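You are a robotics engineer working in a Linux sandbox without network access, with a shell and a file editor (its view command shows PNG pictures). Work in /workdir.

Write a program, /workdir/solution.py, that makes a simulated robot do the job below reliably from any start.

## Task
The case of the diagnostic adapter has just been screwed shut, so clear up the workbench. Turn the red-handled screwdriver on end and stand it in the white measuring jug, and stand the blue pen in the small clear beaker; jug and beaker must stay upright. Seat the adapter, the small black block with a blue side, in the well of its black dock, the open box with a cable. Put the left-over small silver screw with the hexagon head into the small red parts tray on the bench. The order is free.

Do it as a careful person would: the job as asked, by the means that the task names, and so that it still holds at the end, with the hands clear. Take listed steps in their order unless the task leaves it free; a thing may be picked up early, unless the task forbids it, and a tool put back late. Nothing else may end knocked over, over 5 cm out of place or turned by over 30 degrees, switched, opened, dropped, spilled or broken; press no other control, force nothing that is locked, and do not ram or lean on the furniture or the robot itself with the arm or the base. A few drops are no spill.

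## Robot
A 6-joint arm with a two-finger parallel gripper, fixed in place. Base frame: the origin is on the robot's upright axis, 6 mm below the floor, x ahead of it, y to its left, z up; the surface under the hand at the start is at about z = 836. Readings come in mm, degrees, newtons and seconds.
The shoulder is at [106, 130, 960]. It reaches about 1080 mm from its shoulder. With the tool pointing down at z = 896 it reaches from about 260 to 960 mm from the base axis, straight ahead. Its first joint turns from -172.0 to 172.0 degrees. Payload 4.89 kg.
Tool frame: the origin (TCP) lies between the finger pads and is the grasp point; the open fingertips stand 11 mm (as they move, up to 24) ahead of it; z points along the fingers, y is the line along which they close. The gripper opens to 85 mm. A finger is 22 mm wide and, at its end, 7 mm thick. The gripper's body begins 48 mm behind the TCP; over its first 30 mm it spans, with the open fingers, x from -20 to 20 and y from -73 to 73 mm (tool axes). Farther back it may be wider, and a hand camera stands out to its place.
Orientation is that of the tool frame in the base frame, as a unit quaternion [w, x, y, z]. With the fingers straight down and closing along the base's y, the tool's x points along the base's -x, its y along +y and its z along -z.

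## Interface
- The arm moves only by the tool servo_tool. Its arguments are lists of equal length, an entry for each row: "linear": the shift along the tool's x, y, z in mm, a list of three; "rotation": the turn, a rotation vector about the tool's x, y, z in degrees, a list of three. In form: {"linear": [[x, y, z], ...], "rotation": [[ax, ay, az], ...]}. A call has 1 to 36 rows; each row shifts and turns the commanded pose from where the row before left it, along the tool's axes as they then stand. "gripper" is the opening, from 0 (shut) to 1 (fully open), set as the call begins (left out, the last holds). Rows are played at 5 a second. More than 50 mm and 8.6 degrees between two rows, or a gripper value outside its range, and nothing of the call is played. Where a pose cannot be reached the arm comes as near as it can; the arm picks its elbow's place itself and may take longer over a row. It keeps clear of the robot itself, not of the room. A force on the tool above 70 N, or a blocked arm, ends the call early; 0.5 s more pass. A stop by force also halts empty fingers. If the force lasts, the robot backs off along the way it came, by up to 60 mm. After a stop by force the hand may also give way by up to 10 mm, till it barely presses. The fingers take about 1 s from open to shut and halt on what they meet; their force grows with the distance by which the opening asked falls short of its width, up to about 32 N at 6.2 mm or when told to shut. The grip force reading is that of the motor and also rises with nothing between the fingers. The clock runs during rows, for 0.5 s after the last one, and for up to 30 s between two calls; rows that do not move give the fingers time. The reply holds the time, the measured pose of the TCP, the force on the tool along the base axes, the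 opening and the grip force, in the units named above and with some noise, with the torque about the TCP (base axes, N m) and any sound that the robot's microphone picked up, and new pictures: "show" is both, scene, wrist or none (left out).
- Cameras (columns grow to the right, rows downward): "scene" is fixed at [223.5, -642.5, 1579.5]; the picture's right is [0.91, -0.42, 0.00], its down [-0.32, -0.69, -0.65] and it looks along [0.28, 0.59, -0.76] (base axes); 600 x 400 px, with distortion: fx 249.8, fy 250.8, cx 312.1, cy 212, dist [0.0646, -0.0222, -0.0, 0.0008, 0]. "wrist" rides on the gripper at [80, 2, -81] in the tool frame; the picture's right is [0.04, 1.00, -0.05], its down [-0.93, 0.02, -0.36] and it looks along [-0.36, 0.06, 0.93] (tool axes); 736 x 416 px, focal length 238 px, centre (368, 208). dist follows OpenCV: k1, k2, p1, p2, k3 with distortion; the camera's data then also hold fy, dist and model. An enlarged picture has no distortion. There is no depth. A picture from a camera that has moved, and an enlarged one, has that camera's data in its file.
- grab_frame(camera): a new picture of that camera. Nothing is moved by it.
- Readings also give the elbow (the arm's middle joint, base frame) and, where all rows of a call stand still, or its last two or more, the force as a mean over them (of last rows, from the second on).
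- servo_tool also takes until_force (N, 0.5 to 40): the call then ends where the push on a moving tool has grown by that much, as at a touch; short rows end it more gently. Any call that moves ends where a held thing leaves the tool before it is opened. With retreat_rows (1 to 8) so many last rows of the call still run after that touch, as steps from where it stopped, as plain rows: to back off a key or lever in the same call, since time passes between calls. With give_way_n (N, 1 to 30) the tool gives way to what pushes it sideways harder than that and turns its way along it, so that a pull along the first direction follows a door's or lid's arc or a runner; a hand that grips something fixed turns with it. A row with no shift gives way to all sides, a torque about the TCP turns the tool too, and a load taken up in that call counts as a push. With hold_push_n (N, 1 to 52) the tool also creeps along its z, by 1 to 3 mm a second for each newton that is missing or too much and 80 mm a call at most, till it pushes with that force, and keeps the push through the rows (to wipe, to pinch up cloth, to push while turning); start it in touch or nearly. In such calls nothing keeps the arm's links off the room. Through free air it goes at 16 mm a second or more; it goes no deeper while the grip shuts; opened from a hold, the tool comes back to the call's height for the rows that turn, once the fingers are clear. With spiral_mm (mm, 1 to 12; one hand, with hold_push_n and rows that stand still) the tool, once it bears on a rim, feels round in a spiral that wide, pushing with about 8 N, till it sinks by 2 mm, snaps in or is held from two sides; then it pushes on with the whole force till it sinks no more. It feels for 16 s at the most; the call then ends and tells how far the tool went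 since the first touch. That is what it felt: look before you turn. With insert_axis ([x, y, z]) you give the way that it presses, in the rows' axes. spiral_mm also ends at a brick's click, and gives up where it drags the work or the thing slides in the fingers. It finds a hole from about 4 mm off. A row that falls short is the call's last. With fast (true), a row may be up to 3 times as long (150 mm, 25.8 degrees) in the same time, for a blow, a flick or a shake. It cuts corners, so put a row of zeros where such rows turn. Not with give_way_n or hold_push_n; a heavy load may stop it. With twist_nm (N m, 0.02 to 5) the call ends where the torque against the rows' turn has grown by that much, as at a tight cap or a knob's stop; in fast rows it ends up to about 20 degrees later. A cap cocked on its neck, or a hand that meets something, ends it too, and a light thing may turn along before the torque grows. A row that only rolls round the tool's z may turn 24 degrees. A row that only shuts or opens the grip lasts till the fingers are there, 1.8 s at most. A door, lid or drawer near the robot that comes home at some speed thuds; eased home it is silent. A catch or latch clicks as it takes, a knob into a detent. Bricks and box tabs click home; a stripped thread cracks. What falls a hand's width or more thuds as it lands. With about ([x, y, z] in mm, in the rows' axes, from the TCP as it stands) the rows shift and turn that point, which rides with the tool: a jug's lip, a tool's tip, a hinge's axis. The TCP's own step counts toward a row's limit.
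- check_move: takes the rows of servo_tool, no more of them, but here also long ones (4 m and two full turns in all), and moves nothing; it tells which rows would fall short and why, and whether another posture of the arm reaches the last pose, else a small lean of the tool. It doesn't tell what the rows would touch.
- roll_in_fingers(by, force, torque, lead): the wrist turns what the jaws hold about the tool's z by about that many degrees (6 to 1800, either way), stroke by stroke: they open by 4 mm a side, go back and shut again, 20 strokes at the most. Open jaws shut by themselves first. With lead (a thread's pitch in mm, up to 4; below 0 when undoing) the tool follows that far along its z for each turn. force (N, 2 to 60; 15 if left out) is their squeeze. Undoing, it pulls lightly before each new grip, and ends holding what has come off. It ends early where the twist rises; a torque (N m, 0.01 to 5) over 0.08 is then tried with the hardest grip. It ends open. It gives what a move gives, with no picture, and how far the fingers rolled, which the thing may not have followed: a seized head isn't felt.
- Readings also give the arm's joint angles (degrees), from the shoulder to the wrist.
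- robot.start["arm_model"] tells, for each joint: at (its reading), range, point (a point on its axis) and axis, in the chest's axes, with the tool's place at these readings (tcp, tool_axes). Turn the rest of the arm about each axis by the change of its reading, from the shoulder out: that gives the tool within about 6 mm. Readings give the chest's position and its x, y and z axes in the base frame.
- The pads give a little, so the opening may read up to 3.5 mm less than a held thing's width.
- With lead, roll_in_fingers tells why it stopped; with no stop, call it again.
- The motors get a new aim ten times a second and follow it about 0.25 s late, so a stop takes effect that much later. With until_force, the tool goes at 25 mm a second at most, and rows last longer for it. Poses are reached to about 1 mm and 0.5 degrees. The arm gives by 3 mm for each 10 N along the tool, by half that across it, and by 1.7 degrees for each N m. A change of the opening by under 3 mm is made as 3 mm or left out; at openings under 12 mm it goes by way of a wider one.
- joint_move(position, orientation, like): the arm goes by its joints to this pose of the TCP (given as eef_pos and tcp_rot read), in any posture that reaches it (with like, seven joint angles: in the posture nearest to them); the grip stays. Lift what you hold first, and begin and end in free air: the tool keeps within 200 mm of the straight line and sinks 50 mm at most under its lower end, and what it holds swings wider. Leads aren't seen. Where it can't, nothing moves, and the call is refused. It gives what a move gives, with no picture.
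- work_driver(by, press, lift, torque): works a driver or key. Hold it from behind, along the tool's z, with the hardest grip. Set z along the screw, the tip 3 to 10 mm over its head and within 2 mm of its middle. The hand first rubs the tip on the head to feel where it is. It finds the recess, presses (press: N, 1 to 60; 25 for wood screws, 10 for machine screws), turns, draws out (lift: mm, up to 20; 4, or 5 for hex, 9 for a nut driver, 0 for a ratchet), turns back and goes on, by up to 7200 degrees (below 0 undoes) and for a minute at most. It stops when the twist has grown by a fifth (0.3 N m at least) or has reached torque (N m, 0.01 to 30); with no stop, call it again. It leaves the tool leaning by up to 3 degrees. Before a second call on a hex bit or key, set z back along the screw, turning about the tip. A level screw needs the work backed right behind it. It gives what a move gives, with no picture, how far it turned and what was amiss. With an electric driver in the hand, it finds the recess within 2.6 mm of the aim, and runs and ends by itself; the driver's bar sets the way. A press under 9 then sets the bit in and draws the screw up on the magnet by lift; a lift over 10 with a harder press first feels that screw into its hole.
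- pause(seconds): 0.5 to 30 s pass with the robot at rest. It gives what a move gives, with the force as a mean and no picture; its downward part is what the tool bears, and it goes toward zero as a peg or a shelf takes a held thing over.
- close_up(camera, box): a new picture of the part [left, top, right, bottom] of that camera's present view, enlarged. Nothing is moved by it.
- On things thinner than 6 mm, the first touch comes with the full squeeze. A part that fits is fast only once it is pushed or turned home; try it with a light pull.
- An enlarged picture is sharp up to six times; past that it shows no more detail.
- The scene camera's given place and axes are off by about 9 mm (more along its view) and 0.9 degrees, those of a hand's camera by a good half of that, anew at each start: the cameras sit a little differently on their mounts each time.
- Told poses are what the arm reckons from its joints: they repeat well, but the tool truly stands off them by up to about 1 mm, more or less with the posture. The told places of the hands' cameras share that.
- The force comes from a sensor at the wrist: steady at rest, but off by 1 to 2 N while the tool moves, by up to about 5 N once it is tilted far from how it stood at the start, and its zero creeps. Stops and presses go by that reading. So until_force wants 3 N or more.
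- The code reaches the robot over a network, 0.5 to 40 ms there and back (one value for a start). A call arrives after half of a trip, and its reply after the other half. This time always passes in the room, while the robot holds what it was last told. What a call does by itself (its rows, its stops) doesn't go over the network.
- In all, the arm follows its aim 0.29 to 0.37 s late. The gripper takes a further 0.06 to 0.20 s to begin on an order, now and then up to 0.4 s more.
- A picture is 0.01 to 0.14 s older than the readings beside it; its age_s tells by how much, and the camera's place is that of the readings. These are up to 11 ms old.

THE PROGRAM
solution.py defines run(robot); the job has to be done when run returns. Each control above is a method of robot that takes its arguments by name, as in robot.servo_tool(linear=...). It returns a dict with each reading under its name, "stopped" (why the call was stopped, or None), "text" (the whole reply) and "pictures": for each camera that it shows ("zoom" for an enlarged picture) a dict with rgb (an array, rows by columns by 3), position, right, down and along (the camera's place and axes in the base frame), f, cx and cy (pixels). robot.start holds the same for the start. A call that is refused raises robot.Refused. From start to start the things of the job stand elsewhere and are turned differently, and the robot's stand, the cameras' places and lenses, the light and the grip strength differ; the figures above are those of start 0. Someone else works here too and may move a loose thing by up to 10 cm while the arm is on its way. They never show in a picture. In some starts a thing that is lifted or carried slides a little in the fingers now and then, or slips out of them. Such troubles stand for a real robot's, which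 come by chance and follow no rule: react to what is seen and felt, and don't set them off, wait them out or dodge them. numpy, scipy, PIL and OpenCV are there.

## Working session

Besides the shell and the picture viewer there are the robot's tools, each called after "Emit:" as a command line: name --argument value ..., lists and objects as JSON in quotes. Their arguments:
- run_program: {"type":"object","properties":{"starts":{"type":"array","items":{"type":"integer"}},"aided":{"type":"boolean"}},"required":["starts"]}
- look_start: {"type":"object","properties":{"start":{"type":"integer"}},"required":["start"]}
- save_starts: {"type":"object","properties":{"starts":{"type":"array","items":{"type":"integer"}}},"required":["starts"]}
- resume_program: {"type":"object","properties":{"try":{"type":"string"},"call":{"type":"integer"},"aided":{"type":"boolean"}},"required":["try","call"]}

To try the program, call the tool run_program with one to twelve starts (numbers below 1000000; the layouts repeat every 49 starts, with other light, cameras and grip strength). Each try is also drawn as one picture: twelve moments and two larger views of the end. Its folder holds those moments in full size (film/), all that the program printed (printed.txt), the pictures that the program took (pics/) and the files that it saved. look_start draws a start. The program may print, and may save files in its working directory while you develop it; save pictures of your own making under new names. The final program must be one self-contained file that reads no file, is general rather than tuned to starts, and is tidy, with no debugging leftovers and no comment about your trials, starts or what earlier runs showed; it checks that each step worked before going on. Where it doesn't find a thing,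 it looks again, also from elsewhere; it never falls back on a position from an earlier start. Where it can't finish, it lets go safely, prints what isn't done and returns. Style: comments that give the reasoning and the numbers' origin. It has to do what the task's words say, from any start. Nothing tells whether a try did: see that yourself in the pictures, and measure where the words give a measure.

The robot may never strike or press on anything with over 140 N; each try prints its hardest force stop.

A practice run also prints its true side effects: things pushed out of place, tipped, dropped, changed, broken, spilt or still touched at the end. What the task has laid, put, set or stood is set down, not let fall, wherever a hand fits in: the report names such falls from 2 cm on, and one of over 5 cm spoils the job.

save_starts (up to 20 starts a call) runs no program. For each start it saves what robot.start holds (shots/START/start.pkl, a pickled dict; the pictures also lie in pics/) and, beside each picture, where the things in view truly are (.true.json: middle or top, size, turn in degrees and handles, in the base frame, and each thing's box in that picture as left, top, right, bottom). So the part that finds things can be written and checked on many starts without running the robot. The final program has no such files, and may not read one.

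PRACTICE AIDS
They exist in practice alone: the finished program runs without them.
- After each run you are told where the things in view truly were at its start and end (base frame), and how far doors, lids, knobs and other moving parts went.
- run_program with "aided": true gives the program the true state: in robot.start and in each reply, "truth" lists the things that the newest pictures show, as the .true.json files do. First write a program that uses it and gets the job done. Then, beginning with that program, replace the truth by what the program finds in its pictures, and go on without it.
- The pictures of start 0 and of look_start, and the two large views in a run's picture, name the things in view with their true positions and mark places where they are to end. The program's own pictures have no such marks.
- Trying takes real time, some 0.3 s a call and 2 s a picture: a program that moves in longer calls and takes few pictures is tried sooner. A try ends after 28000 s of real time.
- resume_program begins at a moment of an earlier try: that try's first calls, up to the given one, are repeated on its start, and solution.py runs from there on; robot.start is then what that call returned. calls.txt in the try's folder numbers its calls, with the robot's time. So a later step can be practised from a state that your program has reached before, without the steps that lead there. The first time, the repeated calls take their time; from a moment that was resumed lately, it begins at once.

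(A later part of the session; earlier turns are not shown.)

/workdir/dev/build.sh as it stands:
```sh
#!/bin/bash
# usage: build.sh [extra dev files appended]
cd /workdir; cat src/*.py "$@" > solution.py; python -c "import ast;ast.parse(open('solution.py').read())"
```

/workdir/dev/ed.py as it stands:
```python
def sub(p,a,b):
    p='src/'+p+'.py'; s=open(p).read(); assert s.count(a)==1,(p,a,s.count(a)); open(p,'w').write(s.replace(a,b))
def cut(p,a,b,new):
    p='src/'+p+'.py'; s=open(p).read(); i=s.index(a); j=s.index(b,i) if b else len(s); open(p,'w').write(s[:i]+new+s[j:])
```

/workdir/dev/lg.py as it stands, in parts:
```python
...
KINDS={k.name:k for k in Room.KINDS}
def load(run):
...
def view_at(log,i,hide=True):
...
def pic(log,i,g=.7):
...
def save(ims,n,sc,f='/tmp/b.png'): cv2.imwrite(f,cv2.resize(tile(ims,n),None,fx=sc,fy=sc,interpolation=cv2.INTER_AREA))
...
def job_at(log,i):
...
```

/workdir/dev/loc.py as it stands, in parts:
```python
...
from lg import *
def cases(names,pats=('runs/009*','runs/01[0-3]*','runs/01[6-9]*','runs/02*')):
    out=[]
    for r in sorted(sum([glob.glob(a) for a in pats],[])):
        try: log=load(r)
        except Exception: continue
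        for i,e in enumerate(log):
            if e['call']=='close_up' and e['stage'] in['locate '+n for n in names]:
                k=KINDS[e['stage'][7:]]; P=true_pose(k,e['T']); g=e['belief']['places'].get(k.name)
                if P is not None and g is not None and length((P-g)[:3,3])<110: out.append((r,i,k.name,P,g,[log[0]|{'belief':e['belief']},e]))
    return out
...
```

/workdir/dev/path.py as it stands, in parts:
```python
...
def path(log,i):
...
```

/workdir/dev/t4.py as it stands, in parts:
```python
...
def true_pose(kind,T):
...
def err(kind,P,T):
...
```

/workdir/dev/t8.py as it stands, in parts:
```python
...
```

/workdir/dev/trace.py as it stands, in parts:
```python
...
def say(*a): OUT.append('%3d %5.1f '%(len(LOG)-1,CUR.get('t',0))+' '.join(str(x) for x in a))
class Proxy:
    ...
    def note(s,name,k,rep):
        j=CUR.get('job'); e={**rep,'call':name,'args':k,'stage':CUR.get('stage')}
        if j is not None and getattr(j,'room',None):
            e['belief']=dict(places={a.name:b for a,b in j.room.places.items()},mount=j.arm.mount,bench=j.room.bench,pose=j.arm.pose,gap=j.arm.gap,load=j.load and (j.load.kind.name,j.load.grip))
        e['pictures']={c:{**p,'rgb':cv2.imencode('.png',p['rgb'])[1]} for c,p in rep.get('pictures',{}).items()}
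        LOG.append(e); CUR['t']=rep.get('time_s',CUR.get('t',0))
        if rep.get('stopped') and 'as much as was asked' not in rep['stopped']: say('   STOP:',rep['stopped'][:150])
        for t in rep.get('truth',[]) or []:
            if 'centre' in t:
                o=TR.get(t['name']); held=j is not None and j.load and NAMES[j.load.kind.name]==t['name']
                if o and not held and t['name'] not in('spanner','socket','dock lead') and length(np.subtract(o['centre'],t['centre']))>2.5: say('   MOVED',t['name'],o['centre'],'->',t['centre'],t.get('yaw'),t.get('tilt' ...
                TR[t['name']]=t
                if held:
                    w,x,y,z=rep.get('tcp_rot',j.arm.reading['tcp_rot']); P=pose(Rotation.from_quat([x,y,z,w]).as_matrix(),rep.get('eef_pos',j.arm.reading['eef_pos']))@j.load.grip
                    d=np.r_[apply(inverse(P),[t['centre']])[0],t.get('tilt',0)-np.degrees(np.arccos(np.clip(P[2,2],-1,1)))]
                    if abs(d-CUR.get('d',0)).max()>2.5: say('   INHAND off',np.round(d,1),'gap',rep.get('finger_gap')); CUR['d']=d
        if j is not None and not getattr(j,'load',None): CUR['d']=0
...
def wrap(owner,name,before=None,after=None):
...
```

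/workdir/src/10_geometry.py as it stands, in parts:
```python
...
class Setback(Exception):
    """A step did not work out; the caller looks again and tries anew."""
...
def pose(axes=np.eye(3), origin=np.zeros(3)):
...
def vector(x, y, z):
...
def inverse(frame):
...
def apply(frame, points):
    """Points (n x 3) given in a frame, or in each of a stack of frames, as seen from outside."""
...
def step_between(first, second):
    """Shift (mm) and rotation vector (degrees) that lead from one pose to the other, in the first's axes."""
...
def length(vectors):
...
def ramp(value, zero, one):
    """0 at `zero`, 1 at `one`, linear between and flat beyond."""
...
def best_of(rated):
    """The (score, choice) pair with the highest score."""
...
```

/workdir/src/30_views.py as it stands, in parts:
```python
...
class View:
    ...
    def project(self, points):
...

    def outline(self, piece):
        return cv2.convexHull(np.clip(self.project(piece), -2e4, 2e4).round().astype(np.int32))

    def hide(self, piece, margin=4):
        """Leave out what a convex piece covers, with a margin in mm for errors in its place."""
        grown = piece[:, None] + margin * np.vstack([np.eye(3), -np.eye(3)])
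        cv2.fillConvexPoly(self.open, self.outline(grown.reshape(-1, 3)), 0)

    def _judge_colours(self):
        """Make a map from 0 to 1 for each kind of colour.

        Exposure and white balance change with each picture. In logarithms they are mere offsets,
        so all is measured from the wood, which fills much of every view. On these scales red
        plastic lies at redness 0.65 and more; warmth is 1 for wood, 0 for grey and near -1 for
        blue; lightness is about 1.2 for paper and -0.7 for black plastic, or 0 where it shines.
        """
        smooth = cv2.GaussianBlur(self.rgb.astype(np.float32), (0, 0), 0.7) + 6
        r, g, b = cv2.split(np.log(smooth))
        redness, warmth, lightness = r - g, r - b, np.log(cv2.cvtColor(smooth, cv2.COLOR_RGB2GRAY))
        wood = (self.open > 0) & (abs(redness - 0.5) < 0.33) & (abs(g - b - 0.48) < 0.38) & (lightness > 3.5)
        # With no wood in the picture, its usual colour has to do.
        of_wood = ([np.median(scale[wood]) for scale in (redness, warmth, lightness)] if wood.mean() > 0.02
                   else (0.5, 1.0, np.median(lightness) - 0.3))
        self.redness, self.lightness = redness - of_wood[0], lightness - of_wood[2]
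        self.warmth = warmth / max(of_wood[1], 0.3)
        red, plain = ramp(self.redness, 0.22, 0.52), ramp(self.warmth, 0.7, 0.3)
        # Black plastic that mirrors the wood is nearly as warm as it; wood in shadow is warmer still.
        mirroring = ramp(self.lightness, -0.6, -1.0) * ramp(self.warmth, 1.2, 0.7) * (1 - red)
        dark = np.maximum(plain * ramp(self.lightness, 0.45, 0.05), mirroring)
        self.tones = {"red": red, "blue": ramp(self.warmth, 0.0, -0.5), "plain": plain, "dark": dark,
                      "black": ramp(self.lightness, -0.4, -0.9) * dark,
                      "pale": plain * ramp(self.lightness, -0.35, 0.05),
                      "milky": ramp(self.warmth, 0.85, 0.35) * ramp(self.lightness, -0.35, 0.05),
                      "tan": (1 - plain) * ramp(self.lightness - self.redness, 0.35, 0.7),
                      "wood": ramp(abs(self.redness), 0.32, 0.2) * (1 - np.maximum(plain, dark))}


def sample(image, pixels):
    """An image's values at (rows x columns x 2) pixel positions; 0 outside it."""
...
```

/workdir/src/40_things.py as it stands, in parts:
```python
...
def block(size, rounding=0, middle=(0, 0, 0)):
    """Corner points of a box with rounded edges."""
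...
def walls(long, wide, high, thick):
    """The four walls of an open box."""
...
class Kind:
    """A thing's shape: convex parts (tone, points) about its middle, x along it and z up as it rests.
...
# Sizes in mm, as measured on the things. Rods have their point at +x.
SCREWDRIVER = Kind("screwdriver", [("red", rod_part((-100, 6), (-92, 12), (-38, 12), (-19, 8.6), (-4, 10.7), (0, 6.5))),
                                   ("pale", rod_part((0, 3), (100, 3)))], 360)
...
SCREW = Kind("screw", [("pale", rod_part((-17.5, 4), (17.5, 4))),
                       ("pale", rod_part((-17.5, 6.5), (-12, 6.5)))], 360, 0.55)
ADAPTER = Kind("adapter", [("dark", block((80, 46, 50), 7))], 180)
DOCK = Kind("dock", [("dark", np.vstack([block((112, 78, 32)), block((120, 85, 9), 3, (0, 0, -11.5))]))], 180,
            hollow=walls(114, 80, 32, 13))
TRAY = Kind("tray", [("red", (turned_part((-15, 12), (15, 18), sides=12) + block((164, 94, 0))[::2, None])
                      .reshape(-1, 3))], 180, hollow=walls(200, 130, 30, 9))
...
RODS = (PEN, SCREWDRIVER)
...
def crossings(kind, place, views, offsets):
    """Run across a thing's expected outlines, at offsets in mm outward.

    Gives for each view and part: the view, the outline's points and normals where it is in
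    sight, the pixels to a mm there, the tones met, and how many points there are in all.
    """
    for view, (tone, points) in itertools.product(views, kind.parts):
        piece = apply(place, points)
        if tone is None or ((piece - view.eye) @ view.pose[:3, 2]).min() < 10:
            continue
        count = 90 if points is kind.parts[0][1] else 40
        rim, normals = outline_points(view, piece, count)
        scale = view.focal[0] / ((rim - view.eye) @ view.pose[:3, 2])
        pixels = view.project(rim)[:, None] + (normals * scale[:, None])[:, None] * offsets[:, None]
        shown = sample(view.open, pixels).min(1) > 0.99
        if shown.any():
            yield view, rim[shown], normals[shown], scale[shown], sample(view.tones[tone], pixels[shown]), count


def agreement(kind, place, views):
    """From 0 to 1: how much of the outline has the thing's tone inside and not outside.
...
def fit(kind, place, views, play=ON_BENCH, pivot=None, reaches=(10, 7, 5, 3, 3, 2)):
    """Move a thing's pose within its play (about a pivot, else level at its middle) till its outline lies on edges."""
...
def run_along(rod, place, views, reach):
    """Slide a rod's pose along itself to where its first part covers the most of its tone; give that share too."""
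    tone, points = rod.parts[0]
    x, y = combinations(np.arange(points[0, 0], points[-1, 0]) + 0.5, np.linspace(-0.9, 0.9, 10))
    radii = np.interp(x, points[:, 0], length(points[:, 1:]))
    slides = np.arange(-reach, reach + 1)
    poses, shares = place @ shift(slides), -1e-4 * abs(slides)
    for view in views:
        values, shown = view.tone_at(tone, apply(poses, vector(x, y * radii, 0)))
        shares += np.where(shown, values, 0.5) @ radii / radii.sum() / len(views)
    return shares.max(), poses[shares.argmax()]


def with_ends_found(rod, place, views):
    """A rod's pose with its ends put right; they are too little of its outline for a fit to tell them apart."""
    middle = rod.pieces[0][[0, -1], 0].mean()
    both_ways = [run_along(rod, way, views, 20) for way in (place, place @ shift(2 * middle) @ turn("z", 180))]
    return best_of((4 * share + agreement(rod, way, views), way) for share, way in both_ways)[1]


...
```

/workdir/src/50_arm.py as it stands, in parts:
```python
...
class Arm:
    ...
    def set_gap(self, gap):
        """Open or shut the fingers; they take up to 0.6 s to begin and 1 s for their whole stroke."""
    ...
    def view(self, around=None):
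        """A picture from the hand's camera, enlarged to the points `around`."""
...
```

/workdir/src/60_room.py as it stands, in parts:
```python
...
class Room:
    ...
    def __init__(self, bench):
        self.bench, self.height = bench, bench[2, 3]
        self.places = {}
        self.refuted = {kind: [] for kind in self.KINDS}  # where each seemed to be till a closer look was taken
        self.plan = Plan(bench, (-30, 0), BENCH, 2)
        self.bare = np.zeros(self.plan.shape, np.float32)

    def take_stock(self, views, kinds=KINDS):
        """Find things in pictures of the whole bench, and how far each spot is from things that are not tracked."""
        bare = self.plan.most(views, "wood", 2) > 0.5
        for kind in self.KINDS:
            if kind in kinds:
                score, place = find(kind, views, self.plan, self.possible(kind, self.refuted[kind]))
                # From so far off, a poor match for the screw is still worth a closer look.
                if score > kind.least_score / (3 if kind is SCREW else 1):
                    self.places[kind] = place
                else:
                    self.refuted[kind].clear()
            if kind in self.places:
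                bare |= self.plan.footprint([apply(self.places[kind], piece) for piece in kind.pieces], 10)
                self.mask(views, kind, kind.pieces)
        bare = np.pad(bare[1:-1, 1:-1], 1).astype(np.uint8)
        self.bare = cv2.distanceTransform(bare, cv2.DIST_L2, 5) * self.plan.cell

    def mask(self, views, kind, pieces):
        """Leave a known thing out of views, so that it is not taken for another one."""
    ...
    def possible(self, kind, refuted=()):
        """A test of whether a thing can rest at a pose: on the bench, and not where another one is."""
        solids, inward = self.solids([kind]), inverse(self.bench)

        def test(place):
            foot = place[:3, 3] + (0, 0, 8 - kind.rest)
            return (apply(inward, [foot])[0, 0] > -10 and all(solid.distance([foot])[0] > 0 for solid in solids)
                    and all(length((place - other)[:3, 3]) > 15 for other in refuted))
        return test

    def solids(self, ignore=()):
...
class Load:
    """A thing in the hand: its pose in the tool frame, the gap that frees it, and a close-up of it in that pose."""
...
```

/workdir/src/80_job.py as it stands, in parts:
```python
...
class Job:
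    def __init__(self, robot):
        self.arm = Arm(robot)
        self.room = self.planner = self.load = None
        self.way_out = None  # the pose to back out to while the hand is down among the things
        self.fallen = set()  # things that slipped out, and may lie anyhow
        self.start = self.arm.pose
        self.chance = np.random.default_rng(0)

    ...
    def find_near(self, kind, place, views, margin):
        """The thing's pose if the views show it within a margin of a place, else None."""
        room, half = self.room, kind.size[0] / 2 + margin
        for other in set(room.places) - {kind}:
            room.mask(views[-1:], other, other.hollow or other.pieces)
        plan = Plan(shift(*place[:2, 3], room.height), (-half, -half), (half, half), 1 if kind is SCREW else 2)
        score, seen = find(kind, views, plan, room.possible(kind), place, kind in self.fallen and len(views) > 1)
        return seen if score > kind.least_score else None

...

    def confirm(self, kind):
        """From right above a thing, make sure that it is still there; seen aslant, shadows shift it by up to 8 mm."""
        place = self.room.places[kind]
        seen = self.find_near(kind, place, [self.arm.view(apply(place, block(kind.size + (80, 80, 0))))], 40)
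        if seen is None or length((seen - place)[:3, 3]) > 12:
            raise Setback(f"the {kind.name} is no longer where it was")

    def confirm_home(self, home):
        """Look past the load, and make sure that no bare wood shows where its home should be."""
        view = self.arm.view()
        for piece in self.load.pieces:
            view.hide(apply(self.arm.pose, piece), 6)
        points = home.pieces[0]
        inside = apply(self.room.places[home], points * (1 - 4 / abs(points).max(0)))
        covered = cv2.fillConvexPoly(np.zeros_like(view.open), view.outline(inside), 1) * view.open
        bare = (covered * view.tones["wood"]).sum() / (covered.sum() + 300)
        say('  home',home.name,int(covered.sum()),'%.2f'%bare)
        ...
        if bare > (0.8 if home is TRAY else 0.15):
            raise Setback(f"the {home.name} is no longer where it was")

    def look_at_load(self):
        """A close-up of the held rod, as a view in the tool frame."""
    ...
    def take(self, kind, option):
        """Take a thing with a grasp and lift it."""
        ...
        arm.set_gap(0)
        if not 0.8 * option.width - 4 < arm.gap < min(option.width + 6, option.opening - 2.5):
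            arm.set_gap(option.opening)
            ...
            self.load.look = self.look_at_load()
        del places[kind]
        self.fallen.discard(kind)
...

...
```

```bash
cd /workdir && python - <<'E'
import sys; sys.path.insert(0,'dev')
from ed import *
sub('40_things','(-38, 12), (-19, 8.6), (-4, 10.7), (0, 6.5)','(-40, 12), (-20, 9), (-6, 10.5), (-3, 6.5)')
sub('40_things','''    return best_of((4 * share + agreement(rod, way, views), way) for share, way in both_ways)[1]''','''    place = best_of((4 * share + agreement(rod, way, views), way) for share, way in both_ways)[1]
    return fit(rod, place, views, reaches=(3, 3, 2))''')
sub('40_things','np.linspace(-0.9, 0.9, 10)','np.linspace(-1, 1, 10)')
cut('80_job','''        if not 0.8 * option.width - 4''','''        del places[kind]''','''        place = arm.pose @ inverse(option.tool)
        # A rod that has been pushed along itself still fills the fingers, so see where it ends.
        seen = run_along(kind, place, [arm.view()], 90)[1] if kind in RODS else place
        off = length((seen - place)[:3, 3])
        if off > 20 or not 0.8 * option.width - 4 < arm.gap < min(option.width + 6, option.opening - 2.5):
            arm.set_gap(option.opening)
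            raise Setback(f"the fingers missed the {kind.name}")
        self.load = Load(kind, inverse(arm.pose) @ (seen if off > 5 else place), option.opening)
        if kind in RODS:
            self.load.look = self.look_at_load()
''')
E
cat >> dev/trace.py <<'E'
wrap(globals(),'run_along',None,lambda r,k,g,v,n:n>50 and say('  along',np.round(step_between(g,r[1])[0][0],1)))
E
dev/build.sh dev/trace.py; python dev/loc.py | grep -E 'pen|driver'; python dev/t8.py runs/013_start21; sed -i "s/if o and not held and/if o and not held and not(t.get('tilt',0)>40 and length(np.subtract(o['centre'],t['centre']))<14) and/" dev/trace.py; dev/build.sh dev/trace.py
```

```text
pen 35 [1.06 0.77 0.31] [3.1 1.7 0.6]
screwdriver 34 [1.57 1.04 0.66] [3.4 2.6 2.1]
013_21 uter 0.71 ttle 0.80 jug 0.60 aker 0.81 tray 0.90 trol 0.57 dock 0.58 tamp 0.48 pter 0.63 iver 0.87 pen 0.94 crew 0.50!! next 0.29 10s
```

Emit:
run_program --starts '[16,17,18,19,22,26]' --aided true

```text
start 16: the program ran to its end; ended at 231 s after 122 calls; force stops 0; side effects: none; picture: runs/017_start16/film.png
truly, at the start (base frame, mm): screwdriver middle [531.0, 130.0, 847.0], turned -75.0 degrees; measuring jug middle [434.0, -146.0, 898.0], turned 26.0 degrees; pen middle [416.0, 198.0, 840.0], turned -128.0 degrees; beaker middle [934.0, -243.0, 873.0], turned 148.0 degrees; diagnostic adapter middle [812.0, 160.0, 860.0], turned 60.0 degrees; adapter dock well top [860.0, 495.0, 845.0], turned -153.0 degrees; adapter dock middle [860.0, 495.0, 851.0], turned -153.0 degrees; eight millimetre bolt middle [408.0, 98.0, 842.0], turned 68.0 degrees; parts tray middle [369.0, 395.0, 850.0], turned -176.0 degrees; sanitiser pump middle [832.0, -66.0, 1020.0], slid to -0.0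 (shut 0.0, open 13.0)
truly, at the end (base frame, mm): screwdriver middle [458.0, -127.0, 929.0], turned -118.0 degrees; measuring jug middle [434.0, -147.0, 898.0], turned 26.0 degrees; pen middle [949.0, -247.0, 901.0], turned 161.0 degrees; beaker middle [934.0, -242.0, 873.0], turned 148.0 degrees; diagnostic adapter middle [859.0, 495.0, 870.0], turned -154.0 degrees; adapter dock well top [860.0, 495.0, 845.0], turned -153.0 degrees; adapter dock middle [860.0, 495.0, 851.0], turned -153.0 degrees; eight millimetre bolt middle [372.0, 395.0, 846.0], turned 94.0 degrees; parts tray middle [369.0, 395.0, 850.0], turned -176.0 degrees; sanitiser pump middle [832.0, -66.0, 1020.0], slid to -0.0 (shut 0.0, open 13.0)
truly, parts that move: sanitiser pump slides from 0 (shut) to 13 (open) mm: -0 at the start, -0 to -0 on the way, -0 at the end; computer power key slides from 0 (shut) to 4 (open) mm: -0 at the start, -0 to -0 on the way, -0 at the end; remote power key slides from 0 (shut) to 4 (open) mm: -0 at the start, -0 to -0 on the way, -0 at the end; workbench right drawer slides from 0 (shut) to 440 (open) mm: 0 at the start, 0 to 0 on the way, 0 at the end; workbench left drawer slides from 0 (shut) to 440 (open) mm: 0 at the start, 0 to 0 on the way, 0 at the end; workbench left door turns from 0 (shut) to 105 (open) degrees: 0 at the start, 0 to 0 on the way, 0 at the end
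All four things are seen to be in their places.

start 17: the program ran to its end; ended at 303 s after 170 calls; force stops 0; side effects: none; picture: runs/017_start17/film.png
truly, at the start (base frame, mm): screwdriver middle [567.0, -114.0, 837.0], turned 16.0 degrees; measuring jug middle [225.0, -331.0, 888.0], turned -160.0 degrees; pen middle [496.0, -56.0, 830.0], turned 41.0 degrees; beaker middle [592.0, -673.0, 863.0], turned 31.0 degrees; diagnostic adapter middle [884.0, -313.0, 850.0], turned 119.0 degrees; adapter dock well top [888.0, -177.0, 835.0], turned -45.0 degrees; adapter dock middle [888.0, -177.0, 841.0], turned -45.0 degrees; eight millimetre bolt middle [395.0, -257.0, 831.0], turned 133.0 degrees; parts tray middle [744.0, 61.0, 840.0], turned 170.0 degrees; sanitiser pump middle [726.0, -510.0, 1010.0], slid to -0.0 (shut 0.0, open 13.0); report sheet middle [568.0, -448.0, 826.0], its own corners [[390.0, -486.0, 825.0], [543.0, -629.0, 826.0], [746.0, -411.0, 826.0], [592.0, -268.0, 826.0]], 100% lying open; sanitiser bottle middle [734.0, -518.0, 903.0], turned -132.0 degrees
truly, at the end (base frame, mm): screwdriver middle [193.0, -334.0, 919.0], turned -16.0 degrees; measuring jug middle [224.0, -332.0, 888.0], turned -161.0 degrees; pen middle [600.0, -687.0, 891.0], turned 121.0 degrees; beaker middle [592.0, -674.0, 863.0], turned 31.0 degrees; diagnostic adapter middle [891.0, -177.0, 860.0], turned 135.0 degrees; adapter dock well top [888.0, -177.0, 835.0], turned -45.0 degrees; adapter dock middle [888.0, -177.0, 841.0], turned -45.0 degrees; eight millimetre bolt middle [745.0, 59.0, 835.0], turned 80.0 degrees; parts tray middle [744.0, 61.0, 840.0], turned 170.0 degrees; sanitiser pump middle [726.0, -510.0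, 1010.0], slid to -0.0 (shut 0.0, open 13.0); report sheet middle [568.0, -448.0, 826.0], its own corners [[390.0, -486.0, 825.0], [543.0, -629.0, 826.0], [746.0, -411.0, 826.0], [592.0, -268.0, 826.0]], 100% lying open; sanitiser bottle middle [734.0, -518.0, 903.0], turned -132.0 degrees
truly, parts that move: sanitiser pump slides from 0 (shut) to 13 (open) mm: -0 at the start, -0 to -0 on the way, -0 at the end; computer power key slides from 0 (shut) to 4 (open) mm: -0 at the start, -0 to -0 on the way, -0 at the end; workbench left drawer slides from 0 (shut) to 440 (open) mm: 0 at the start, 0 to 0 on the way, 0 at the end; remote power key slides from 0 (shut) to 4 (open) mm: -0 at the start, -0 to -0 on the way, -0 at the end; workbench right drawer slides from 0 (shut) to 440 (open) mm: 0 at the start, 0 to 0 on the way, 0 at the end; workbench drawer lock turns from 0 (shut) to 90 (open) degrees: 90 at the start, 90 to 90 on the way, 90 at the end; workbench right door turns from 0 (shut) to 105 (open) degrees: 0 at the start, 0 to 0 on the way, 0 at the end
Setback: the adapter slipped out of the fingers.
Setback: the screwdriver slipped out of the fingers.
Setback: the screwdriver slipped out of the fingers.
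All four things are seen to be in their places.

start 18: the program ran to its end; ended at 212 s after 119 calls; force stops 0; side effects: none; picture: runs/017_start18/film.png
truly, at the start (base frame, mm): screwdriver middle [538.0, -167.0, 843.0], turned -101.0 degrees; measuring jug middle [259.0, -448.0, 894.0], turned 54.0 degrees; pen middle [634.0, -254.0, 836.0], turned -172.0 degrees; beaker middle [491.0, -744.0, 869.0], turned -65.0 degrees; diagnostic adapter middle [412.0, -303.0, 856.0], turned 131.0 degrees; adapter dock well top [668.0, -21.0, 841.0], turned 17.0 degrees; adapter dock middle [668.0, -21.0, 847.0], turned 17.0 degrees; eight millimetre bolt middle [406.0, -103.0, 838.0], turned -105.0 degrees; parts tray middle [513.0, 58.0, 846.0], turned -133.0 degrees; sanitiser pump middle [610.0, -565.0, 1016.0], slid to -0.0 (shut 0.0, open 13.0)
truly, at the end (base frame, mm): screwdriver middle [278.0, -426.0, 925.0], turned -148.0 degrees; measuring jug middle [257.0, -450.0, 894.0], turned 55.0 degrees; pen middle [497.0, -759.0, 897.0], turned 109.0 degrees; beaker middle [492.0, -745.0, 869.0], turned -65.0 degrees; diagnostic adapter middle [667.0, -23.0, 866.0], turned -163.0 degrees; adapter dock well top [668.0, -21.0, 841.0], turned 17.0 degrees; adapter dock middle [668.0, -21.0, 847.0], turned 17.0 degrees; eight millimetre bolt middle [514.0, 57.0, 842.0], turned -13.0 degrees; parts tray middle [513.0, 58.0, 846.0], turned -133.0 degrees; sanitiser pump middle [610.0, -565.0, 1016.0], slid to -0.0 (shut 0.0, open 13.0)
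truly, parts that move: sanitiser pump slides from 0 (shut) to 13 (open) mm: -0 at the start, -0 to -0 on the way, -0 at the end; computer power key slides from 0 (shut) to 4 (open) mm: -0 at the start, -0 to -0 on the way, -0 at the end; remote power key slides from 0 (shut) to 4 (open) mm: -0 at the start, -0 to -0 on the way, -0 at the end; workbench left drawer slides from 0 (shut) to 440 (open) mm: 0 at the start, 0 to 0 on the way, 0 at the end; workbench right drawer slides from 0 (shut) to 440 (open) mm: 0 at the start, 0 to 0 on the way, 0 at the end; workbench drawer lock turns from 0 (shut) to 90 (open) degrees: 90 at the start, 90 to 90 on the way, 90 at the end
All four things are seen to be in their places.

start 19: the program ran to its end; ended at 412 s after 257 calls; force stops 0; side effects: none; picture: runs/017_start19/film.png
truly, at the start (base frame, mm): screwdriver middle [602.0, -82.0, 843.0], turned 30.0 degrees; measuring jug middle [248.0, -482.0, 894.0], turned 82.0 degrees; pen middle [701.0, -263.0, 836.0], turned 101.0 degrees; beaker middle [657.0, -722.0, 869.0], turned -16.0 degrees; diagnostic adapter middle [942.0, -109.0, 856.0], turned 45.0 degrees; adapter dock well top [1032.0, -272.0, 841.0], turned -163.0 degrees; adapter dock middle [1032.0, -272.0, 847.0], turned -163.0 degrees; eight millimetre bolt middle [496.0, -182.0, 838.0], turned -121.0 degrees; parts tray middle [816.0, -11.0, 846.0], turned 117.0 degrees; computer power key middle [356.0, -698.0, 991.0], slid to -0.0 (shut 0.0, open 4.0); sanitiser pump middle [765.0, -558.0, 1016.0], slid to -0.0 (shut 0.0, open 13.0); report sheet middle [609.0, -491.0, 832.0], its own corners [[430.0, -522.0, 832.0], [578.0, -670.0, 832.0], [788.0, -461.0, 832.0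], [640.0, -312.0, 832.0]], 100% lying open; car key middle [437.0, -620.0, 839.0], turned -54.0 degrees
truly, at the end (base frame, mm): screwdriver middle [262.0, -459.0, 925.0], turned -157.0 degrees; measuring jug middle [247.0, -482.0, 894.0], turned 81.0 degrees; pen middle [665.0, -736.0, 897.0], turned 120.0 degrees; beaker middle [657.0, -722.0, 869.0], turned -16.0 degrees; diagnostic adapter middle [1000.0, -196.0, 856.0], turned 35.0 degrees; adapter dock well top [1032.0, -272.0, 841.0], turned -162.0 degrees; adapter dock middle [1032.0, -272.0, 847.0], turned -162.0 degrees; eight millimetre bolt middle [496.0, -182.0, 838.0], turned -121.0 degrees; parts tray middle [816.0, -11.0, 846.0], turned 117.0 degrees; computer power key middle [356.0, -698.0, 991.0], slid to -0.0 (shut 0.0, open 4.0); sanitiser pump middle [765.0, -558.0, 1016.0], slid to -0.0 (shut 0.0, open 13.0); report sheet middle [609.0, -491.0, 832.0], its own corners [[430.0, -522.0, 832.0], [578.0, -670.0, 832.0], [788.0, -461.0, 832.0], [640.0, -312.0, 832.0]], 100% lying open
truly, parts that move: computer power key slides from 0 (shut) to 4 (open) mm: -0 at the start, -0 to -0 on the way, -0 at the end; sanitiser pump slides from 0 (shut) to 13 (open) mm: -0 at the start, -0 to -0 on the way, -0 at the end; remote power key slides from 0 (shut) to 4 (open) mm: -0 at the start, -0 to -0 on the way, -0 at the end
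Setback: the adapter is no longer where it was.
Setback: the adapter is no longer where it was.
Setback: the adapter is no longer where it was.
Setback: the adapter is no longer where it was.
Setback: the screw is no longer where it was.
Setback: the screw is no longer where it was.
Setback: the screw is no longer where it was.
Setback: the screw is no longer where it was.
Setback: the fingers missed the screwdriver.
Setback: the adapter slipped out of the fingers.
Setback: the hand cannot get at the adapter.
Setback: the hand cannot get at the adapter.
Setback: the adapter is no longer where it was.
Setback: the screw is no longer where it was.
Setback: the screw is no longer where it was.
Setback: the screw is no longer where it was.
Setback: the screw is no longer where it was.
Not done: the adapter is not in the dock.
Not done: the screw is not in the tray.

start 22: the program ran to its end; ended at 260 s after 143 calls; force stops 0; side effects: none; picture: runs/017_start22/film.png
truly, at the start (base frame, mm): screwdriver middle [461.0, 67.0, 851.0], turned 47.0 degrees; measuring jug middle [391.0, -279.0, 902.0], turned -123.0 degrees; pen middle [591.0, 22.0, 844.0], turned 47.0 degrees; beaker middle [992.0, -265.0, 877.0], turned -12.0 degrees; diagnostic adapter middle [696.0, 57.0, 864.0], turned 75.0 degrees; adapter dock well top [857.0, 347.0, 849.0], turned -11.0 degrees; adapter dock middle [857.0, 347.0, 855.0], turned -11.0 degrees; eight millimetre bolt middle [347.0, -83.0, 846.0], turned 133.0 degrees; parts tray middle [326.0, 541.0, 854.0], turned -15.0 degrees; sanitiser pump middle [826.0, -101.0, 1024.0], slid to -0.0 (shut 0.0, open 13.0)
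truly, at the end (base frame, mm): screwdriver middle [385.0, -291.0, 933.0], turned -135.0 degrees; measuring jug middle [388.0, -282.0, 902.0], turned -123.0 degrees; pen middle [988.0, -280.0, 906.0], turned 83.0 degrees; beaker middle [992.0, -265.0, 877.0], turned -12.0 degrees; diagnostic adapter middle [856.0, 348.0, 874.0], turned 169.0 degrees; adapter dock well top [857.0, 347.0, 849.0], turned -11.0 degrees; adapter dock middle [857.0, 347.0, 855.0], turned -11.0 degrees; eight millimetre bolt middle [328.0, 540.0, 850.0], turned -105.0 degrees; parts tray middle [326.0, 541.0, 854.0], turned -15.0 degrees; sanitiser pump middle [826.0, -101.0, 1024.0], slid to -0.0 (shut 0.0, open 13.0)
truly, parts that move: sanitiser pump slides from 0 (shut) to 13 (open) mm: -0 at the start, -0 to -0 on the way, -0 at the end; computer power key slides from 0 (shut) to 4 (open) mm: -0 at the start, -0 to -0 on the way, -0 at the end; remote power key slides from 0 (shut) to 4 (open) mm: -0 at the start, -0 to -0 on the way, -0 at the end
Setback: the adapter slipped out of the fingers.
Setback: the adapter is no longer where it was.
All four things are seen to be in their places.

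start 26: the program ran to its end; ended at 213 s after 118 calls; force stops 0; side effects: none; picture: runs/017_start26/film.png
truly, at the start (base frame, mm): screwdriver middle [634.0, -221.0, 842.0], turned 6.0 degrees; measuring jug middle [211.0, -538.0, 893.0], turned -24.0 degrees; pen middle [473.0, -389.0, 835.0], turned 89.0 degrees; beaker middle [574.0, -732.0, 868.0], turned -23.0 degrees; diagnostic adapter middle [694.0, -371.0, 855.0], turned -153.0 degrees; adapter dock well top [852.0, -489.0, 840.0], turned 14.0 degrees; adapter dock middle [852.0, -489.0, 846.0], turned 14.0 degrees; eight millimetre bolt middle [410.0, -224.0, 837.0], turned 77.0 degrees; parts tray middle [826.0, -68.0, 845.0], turned 135.0 degrees
truly, at the end (base frame, mm): screwdriver middle [223.0, -558.0, 924.0], turned 72.0 degrees; measuring jug middle [210.0, -539.0, 893.0], turned -25.0 degrees; pen middle [584.0, -744.0, 896.0], turned 127.0 degrees; beaker middle [574.0, -732.0, 868.0], turned -23.0 degrees; diagnostic adapter middle [853.0, -490.0, 865.0], turned -166.0 degrees; adapter dock well top [852.0, -489.0, 840.0], turned 14.0 degrees; adapter dock middle [852.0, -489.0, 846.0], turned 14.0 degrees; eight millimetre bolt middle [825.0, -72.0, 841.0], turned -135.0 degrees; parts tray middle [826.0, -68.0, 845.0], turned 135.0 degrees
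truly, parts that move: computer power key slides from 0 (shut) to 4 (open) mm: -0 at the start, -0 to -0 on the way, -0 at the end; sanitiser pump slides from 0 (shut) to 13 (open) mm: -0 at the start, -0 to -0 on the way, -0 at the end; remote power key slides from 0 (shut) to 4 (open) mm: -0 at the start, -0 to -0 on the way, -0 at the end
All four things are seen to be in their places.
```

```bash
cd /workdir && grep -E 'find|grasp|SETB|MOVED|INHAND|along' runs/017_start19/trace.txt | awk '$1>17' | grep -vE 'find (dock|tray|jug|beaker)' | sed 's/SETBACK the/!/; s/is no longer where it was/gone/' | awk '{$2="";printf "%s;",$0}' | cut -c1-2600; echo; grep -B3 'no longer' runs/017_start22/trace.txt
```

```text
21  find adapter 0.75 (0.4,-0.0|-0);23  find adapter 0.83 (0.2,-0.6|-0);23  grasp w 46 x -11 tilt 40 0.2s;25  find adapter 0.92 (-1.1,-0.7|0);30  find adapter 0.00 (0.2,-0.6|-0);30  ! adapter gone;35  find adapter 0.75 (0.2,-0.2|-0);37  find adapter 0.84 (0.1,-0.7|-0);37  grasp w 46 x -11 tilt 40 0.2s;39  find adapter 0.93 (-1.1,-0.7|0);44  find adapter 0.00 (0.1,-0.7|-0);44  ! adapter gone;49  find adapter 0.75 (0.2,0.0|-0);51  find adapter 0.84 (0.1,-0.5|-0);51  grasp w 46 x -11 tilt 40 0.2s;53  find adapter 0.92 (-1.0,-0.7|0);58  find adapter 0.00 (0.1,-0.5|-0);58  ! adapter gone;63  find adapter 0.74 (0.2,-0.1|-0);65  find adapter 0.84 (0.2,-0.5|-1);65  grasp w 46 x -11 tilt 40 0.2s;67  find adapter 0.92 (-0.9,-0.5|0);72  find adapter 0.00 (0.2,-0.5|-1);72  ! adapter gone;77  find screw 1.00 (-0.0,-0.9|2);77  grasp w 13 x 3 tilt 0 0.2s;79  find screw 0.14 (36.9,-39.1|27);79  ! screw gone;83  find screw 1.00 (-0.5,-0.2|1);83  grasp w 13 x 3 tilt 0 0.2s;85  find screw 0.50 (-0.3,-1.3|1);85  ! screw gone;89  find screw 1.00 (-0.8,-0.1|1);89  grasp w 13 x 3 tilt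 0 0.2s;91  find screw 0.39 (-0.4,-1.6|-2);91  ! screw gone;95  find screw 1.00 (-0.5,-0.3|1);95  grasp w 13 x 3 tilt 0 0.2s;97  find screw 0.48 (-0.4,-1.7|-1);97  ! screw gone;101  find pen 1.04 (-0.4,0.8|-1);101  grasp w 9.0 x -40 tilt 20 0.3s;103  find pen 1.04 (0.5,1.2|-0);109  along 1.0;127  find screwdriver 1.03 (-0.9,-1.3|0);127  grasp w 24.0 x -67 tilt 34 0.5s;129  find screwdriver 1.04 (-0.6,-0.5|1);130  MOVED screwdriver [602.0, -82.0, 843.0] -> [639.0, -121.0, 843.0] 29.0 0;131  MOVED screwdriver [639.0, -121.0, 843.0] -> [666.0, -150.0, 843.0] 29.0 0;134  along -38.0;135  ! fingers missed the screwdriver;140  find screwdriver 1.00 (-2.4,0.6|-1);142  find screwdriver 1.04 (-1.8,0.6|-0);142  grasp w 24.0 x -67 tilt 34 0.9s;144  find screwdriver 1.04 (-1.0,0.6|0);149  along 2.0;168  find adapter 0.75 (0.2,-0.3|-0);170  find adapter 0.84 (0.0,-0.5|-0);170  grasp w 46 x -11 tilt 40 0.2s;172  find adapter 0.68 (0.6,-5.3|-2);177  find adapter 0.92 (0.4,0.6|-0);180  INHAND off [ -7.8 79.5 -65.9 -0.3] gap 0.0;180  ! adapter slipped out of the fingers;194  find adapter 0.82 (-53.2,-67.1|72);196  find adapter 0.76 (-52.5,-67.1|71);200  ! hand cannot get at the adapter;210  find adapter 0.85 (-50.5,-66.4|55);212  find adapter 0.58 (-1.4,-67.9|88);216  ! hand cannot get at the adapter;228  find adapter 1.00 (10.6,-86.0|73);230  find adapter 0.79 (-0.8,0.3|0);230  grasp w 46 x -13 tilt 48 0.1s;232  find adapter 0.00 (-0.8,0.3|0);232  ! adapter gone;236  find screw 1.00 (-0.0,-0.7|1);236  grasp w 13 

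 39  67.3   route 1 [ -2  28  84 112  98  94] room 36 0.0s
 40  70.4    MOVED diagnostic adapter [723.0, 79.0, 864.0] -> [810.0, 105.0, 864.0] 84.0 0
 41  70.4   find adapter 0.99 (-0.6,0.8|-0)
 41  70.4   SETBACK the adapter is no longer where it was
```

```bash
cd /workdir && cat > dev/show.py <<'E'
import sys; sys.path.insert(0,'dev')
from lg import *
def show(log,k,i,tone=None):
    v=view_at(log,i); im=pic(log,i); P=true_pose(k,log[i]['T']); j=job_at(log,i)
    for o in set(j.room.places)-{k}: j.room.mask([v],o,o.hollow or o.pieces)
    t=cv2.cvtColor((v.tones[tone or k.parts[0][0]]*255).astype(np.uint8),cv2.COLOR_GRAY2BGR); t[v.open==0]=t[v.open==0]*.3+(120,50,0)
    for pc in k.pieces: cv2.polylines(t,[v.outline(apply(P,pc))],True,(0,0,255),2)
    return np.vstack([im,t])
if __name__=='__main__':
    log=load(sys.argv[1]); ims=[]
    for a in sys.argv[2:]:
        if a in KINDS: k=KINDS[a]
        else: ims.append(show(log,k,int(a),'plain' if k is SCREW else None))
    save(ims,len(ims),min(.5,1.8/len(ims)))
E
python dev/show.py runs/017_start19 adapter 30 194 196 232 screw 79
```

```text
(no output)
```

View /tmp/b.png

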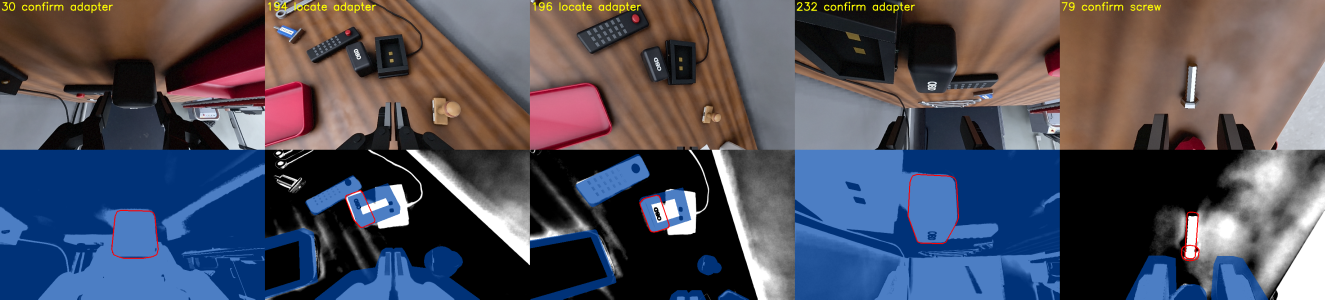

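```bash
cd /workdir && python - <<'E'
import sys; sys.path.insert(0,'dev')
from ed import *
cut('30_views','    def outline(self, piece):','    def hide(','''    def outline(self, piece):
        """The polygon that a convex piece covers; what lies less than 5 mm ahead of the lens is cut off."""
        depths = (piece - self.eye) @ self.pose[:3, 2:3] - 5
        ahead = depths[:, 0] > 0
        if not ahead.any():
            return np.full((1, 1, 2), -1, np.int32)
        near, far = piece[~ahead], piece[ahead, None]
        cuts = far + (near - far) * depths[ahead, None] / (depths[ahead, None] - depths[~ahead])
        pixels = self.project(np.vstack([piece[ahead], cuts.reshape(-1, 3)]))
        # Far corners are drawn in toward the middle, to keep them within the range of the drawing routines.
        pixels /= np.maximum(length(pixels) / 2e4, 1)[:, None]
        return cv2.convexHull(pixels.round().astype(np.int32))

''')
sub('80_job','''        self.start = self.arm.pose
''','''        self.doubted = {}  # where things were when they last seemed to have been moved
        self.start = self.arm.pose
''')
sub('80_job','''    def confirm(self, kind):''','''    def doubt(self, kind):
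        """Give up the step, as a thing seems to have moved; unless it seemed so before and was found to be there."""
        place, before = self.room.places[kind], self.doubted.get(kind)
        if before is None or length((place - before)[:3, 3]) > 6:
            self.doubted[kind] = place
            raise Setback(f"the {kind.name} seems to have been moved")

    def confirm(self, kind):''')
sub('80_job','''            raise Setback(f"the {kind.name} is no longer where it was")''','''            self.doubt(kind)''')
sub('80_job','''            raise Setback(f"the {home.name} is no longer where it was")''','''            self.doubt(home)''')
E
dev/build.sh dev/trace.py; sed -i "s/'runs\/01\[6-9\]\*'/'runs\/01[6-9]*'/" dev/loc.py; python dev/loc.py 1 | grep -vE 'beaker \[|jug \['; python - <<'E'
import sys; sys.path.insert(0,'dev')
from lg import *
C=pickle.load(open('/tmp/loc.pkl','rb')); ims=[]
x,y=np.meshgrid(np.arange(-60,60,1.),np.arange(-40,40,1.)); seen=set()
for r,i,k,P,g,log in C:
    if k=='dock' and r[9:] not in seen:
        seen.add(r[9:]); v=view_at(log,1); px=v.project(apply(P,vector(x,y,-6))); t=sample(v.tones['tan'],px)
        ims.append(np.hstack([(255*(sample(v.rgb,px)[:,:,::-1]/255)**.7).astype(np.uint8),cv2.cvtColor((t[:,30:90]*255).astype(np.uint8),cv2.COLOR_GRAY2BGR)]))
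save(ims,7,1)
E
```

```text
runs/009_start4 102 none
runs/009_start4 109 none
runs/013_start21 34 adapter [ 1.2 -2.4  1.8] 0.4
runs/013_start21 36 adapter [1.5 3.  1.8] -0.8
runs/013_start21 49 adapter [ 3.4 -0.6  1.7] -2.0
runs/013_start21 51 adapter [-3.7  3.9  1.8] -1.6
runs/013_start3 19 dock [-2.1  0.9 -0. ] 0.6
runs/016_start13 23 adapter [ 2.2 -0.6  1.7] -2.8
runs/016_start24 21 adapter [ 2.1 -1.4  0.5] -0.4
runs/016_start35 23 adapter [-0.2  1.1  1.5] 3.3
runs/016_start38 37 adapter [3.  0.2 0.8] 0.1
runs/016_start38 39 adapter [ 2.2 -0.3  0.8] -0.8
runs/017_start16 23 adapter [1.7 0.5 1.8] 3.0
runs/017_start17 36 adapter [-0.6 -0.   1. ] 2.6
runs/017_start18 23 adapter [-1.1 -0.2  1.3] 2.5
runs/017_start19 182 none
runs/017_start19 184 dock [  -8.7 -103.7   -0. ] 49.2
runs/017_start19 186 none
runs/017_start19 194 adapter [-53.2 -67.1  -0. ] 72.3
runs/017_start19 196 adapter [-49.3 -62.8   0. ] 74.2
runs/017_start19 198 adapter [-45.8 -41.7  -0. ] 69.2
runs/017_start19 200 adapter [-53.2 -66.    0. ] 72.7
runs/017_start19 202 dock [ -2.  -43.4  -0. ] -70.0
runs/017_start19 210 adapter [-50.5 -66.4  -2. ] 55.2
runs/017_start19 212 adapter [-40.1 -59.8  -2. ] 56.4
runs/017_start19 214 adapter [-55.8 -74.9   0. ] 72.0
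runs/017_start19 216 adapter [ -16.6 -100.9    0. ] -12.9
runs/017_start19 218 dock [ 17.2 -16.   -0. ] 88.9
runs/017_start19 220 dock [ 14.5 -14.1  -0. ] 85.2
runs/017_start19 228 adapter [ 10.6 -86.    0. ] 73.0
runs/017_start19 230 none
runs/017_start22 47 adapter [-4.3 -1.2  1.2] 1.5
dock 81 [ 2.76 12.74 16.66] [ 17.2 103.7  88.9]
adapter 103 [13.2  21.08 19.16] [ 55.8 100.9  74.2]
tray 50 [1.23 1.09 0.34] [2.6 2.4 0.6]
beaker 44 [1.87 1.91 0.  ] [3.7 4.2 0. ]
pen 41 [1.   0.75 0.32] [3.1 1.7 0.6]
jug 46 [1.4  1.71 0.  ] [3.9 4.  0. ]
screwdriver 46 [1.52 0.96 0.65] [3.4 2.6 2.1]
```

View /tmp/b.png

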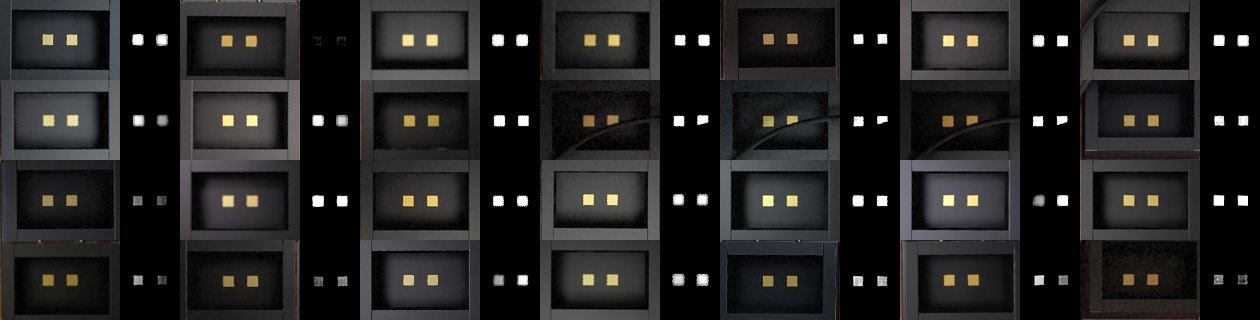

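```bash
cd /workdir && python - <<'E'
import sys; sys.path.insert(0,'dev')
from ed import *
cut('40_things','DOCK = Kind','TRAY = Kind','''DOCK = Kind("dock", [("dark", np.vstack([block((112, 78, 32)), block((120, 85, 9), 3, (0, 0, -11.5))])),
                     *[("gold", block((10, 10, 0), 0, (x, 0, -6))) for x in (-12, 12)]], 180, 0.42,
            hollow=walls(114, 80, 32, 13))
''')
sub('40_things','''        count = 90 if points is kind.parts[0][1] else 40''','''        count = 90 if points is kind.parts[0][1] else min(40, round(length(np.ptp(points, axis=0))))''')
sub('30_views','''                      "black":''','''                      "gold": ramp(self.warmth, 0.3, 0.6) * ramp(self.lightness, -0.7, -0.2),
                      "black":''')
s=open('src/80_job.py').read()
s=s.replace('''        self.fallen = set()  # things that slipped out, and may lie anyhow
''','').replace('self.fallen','self.room.fallen')
open('src/80_job.py','w').write(s)
sub('80_job','for other in set(room.places) - {kind}:','for other in set(room.places) - {kind, *room.fallen}:')
sub('80_job','kind in self.room.fallen and len(views) > 1)','kind in room.fallen and len(views) > 1)')
sub('60_room','''        self.refuted = {''','''        self.fallen = set()  # things that slipped out: their places are mere guesses, and they may lie anyhow
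        self.refuted = {''')
sub('60_room','self.solids([kind]), inverse','self.solids([kind, *self.fallen]), inverse')
sub('60_room','''            if kind in self.places:
                bare |=''','''            if kind in self.places and kind not in self.fallen:
                bare |=''')
E
dev/build.sh dev/trace.py; python dev/loc.py | grep -E '^dock|dock \['| tail -8; python - <<'E'
import sys; sys.path.insert(0,'dev')
from lg import *
log=load('runs/017_start19'); j=job_at(log,182); j.room.fallen={ADAPTER}
P=j.find_near(DOCK,j.room.places[DOCK],[view_at(log,182)],125); print(err(DOCK,P,log[182]['T'])); j.room.places[DOCK]=P
vs=[]
for i in(194,196):
    vs.append(view_at(log,i)); P=j.find_near(ADAPTER,j.room.places[ADAPTER],vs,200); print(err(ADAPTER,P,log[i]['T'])); j.room.places[ADAPTER]=P
j=job_at(log,30); print(err(ADAPTER,j.find_near(ADAPTER,j.room.places[ADAPTER],[view_at(log,30)],40),log[30]['T']))
E
grep -h -B2 'TAKE ADAPTER' runs/01[67]*/trace.txt | grep find | awk '{printf "%s ",$NF}'; (python dev/t8.py 'runs/016*' 'runs/013*1' > /tmp/a.txt 2>&1 &  python dev/t8.py 'runs/017*' runs/006_start3 > /tmp/b.txt 2>&1; wait); cat /tmp/a.txt /tmp/b.txt | cut -c1-200
```

```text
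runs/017_start19 186 dock [-137.4  117.3   -0. ] 32.8
runs/017_start19 202 dock [ -2.  -43.4  -0. ] -70.0
runs/017_start19 218 dock [ 17.2 -16.1  -0. ] 88.9
runs/017_start19 220 dock [ 14.5 -14.1  -0. ] 85.2
dock 81 [15.49 14.11 16.15] [137.4 117.3  88.9]
0,1|-0
-0,0|0
-1,-0|0
-5,7|18
(1.3,-0.1|-1) (1.5,-1.2|0) (-0.2,-0.2|-0) (-0.4,-0.7|-0) (-0.8,-0.0|1) (-0.2,-1.0|1) (2.3,-0.1|-0) (-0.1,-0.1|1) (-1.4,-0.2|-0) (-0.6,-0.1|0) (-1.5,-0.6|1) (0.2,-0.6|-0) (0.1,-0.7|-0) (0.1,-0.5|-0) (0.2,-0.5|-1) (0.0,-0.5|-0) (-0.8,0.3|0) (-0.6,-0.3|1) (-0.4,-1.2|-1) (-0.9,-0.9|0) (0.9,0.6|-0) 013_21 uter 0.71 ttle 0.80 jug 0.60 aker 0.81 tray 0.90 trol 0.57 dock 0.44 tamp 0.48 pter 0.63 iver 0.87 pen 0.94 crew 0.50!! next 0.29 11s
016_13 uter 0.79 ttle 0.92 jug 0.83 aker 0.97 tray 0.87 trol 0.78 dock 0.64 tamp 0.42 pter 0.84 iver 0.95 pen 0.96 crew 1.00 next 0.46 10s
016_24 uter 0.81 ttle 0.79 jug 0.87 aker 0.92 tray 0.90 trol 0.83 dock 0.87 tamp 0.76 pter 0.79 iver 0.93 pen 0.97 crew 1.00 next 0.36 10s
016_25 uter 0.77 ttle 0.91 jug 0.75 aker 0.85 tray 0.95 trol 0.74 dock 0.69 tamp 0.45 pter 0.88 iver 0.96 pen 0.98 crew 0.48(352,-234|-175!!)!! next 0.44 9s
016_27 uter 0.72 ttle 0.87 jug 0.81 aker 0.87 tray 0.92 trol 0.65 dock 0.66 tamp 0.60 pter 0.83 iver 0.95 pen 0.95 crew 1.00 next 0.40 9s
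016_35 uter 0.79 ttle 0.93 jug 0.73 aker 0.85 tray 0.96 trol 0.73 dock 0.91 tamp 0.62 pter 0.72 iver 0.97 pen 0.98 crew 0.60 next 0.30 9s
016_38 uter 0.83 ttle 0.84 jug 0.80 aker 0.88 tray 0.93 trol 0.58 dock 0.48 tamp 0.49 pter 0.72 iver 0.92 pen 0.93 crew 1.00 next 0.47 9s
006_3 uter 0.77 ttle 0.87 jug 0.79 aker 0.91 tray 0.85 trol 0.70 dock 0.66 tamp 0.59 pter 0.74 iver 0.98 pen 0.97 crew 1.00 next 0.27 8s
017_16 uter 0.81 ttle 0.91 jug 0.82 aker 0.86 tray 0.96 trol 0.77 dock 0.65 tamp 0.63 pter 0.74 iver 0.98 pen 0.96 crew 1.00 next 0.43 10s
017_17 uter 0.75 ttle 0.90 jug 0.66 aker 0.94 tray 0.91 trol 0.67 dock 0.77 tamp 0.53 pter 0.61 iver 0.94 pen 0.95 crew 1.00 next 0.40 10s
017_18 uter 0.74 ttle 0.89 jug 0.76 aker 0.95 tray 0.86 trol 0.65 dock 0.76 tamp 0.62 pter 0.87 iver 0.97 pen 0.96 crew 1.00 next 0.35 9s
017_19 uter 0.80 ttle 0.90 jug 0.84 aker 0.87 tray 0.90 trol 0.73 dock 0.75 tamp 0.80 pter 0.90 iver 0.95 pen 0.98 crew 1.00 next 0.44 9s
017_22 uter 0.72 ttle 0.89 jug 0.64 aker 0.69 tray 0.87 trol 0.76 dock 0.61 tamp 0.71 pter 0.81 iver 0.94 pen 0.98 crew 0.98 next 0.40 9s
017_26 uter 0.84 ttle 0.89 jug 0.84 aker 0.96 tray 0.91 trol 0.66 dock 0.65 tamp 0.64 pter 0.83 iver 0.93 pen 0.96 crew 0.99 next 0.39 9s
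```

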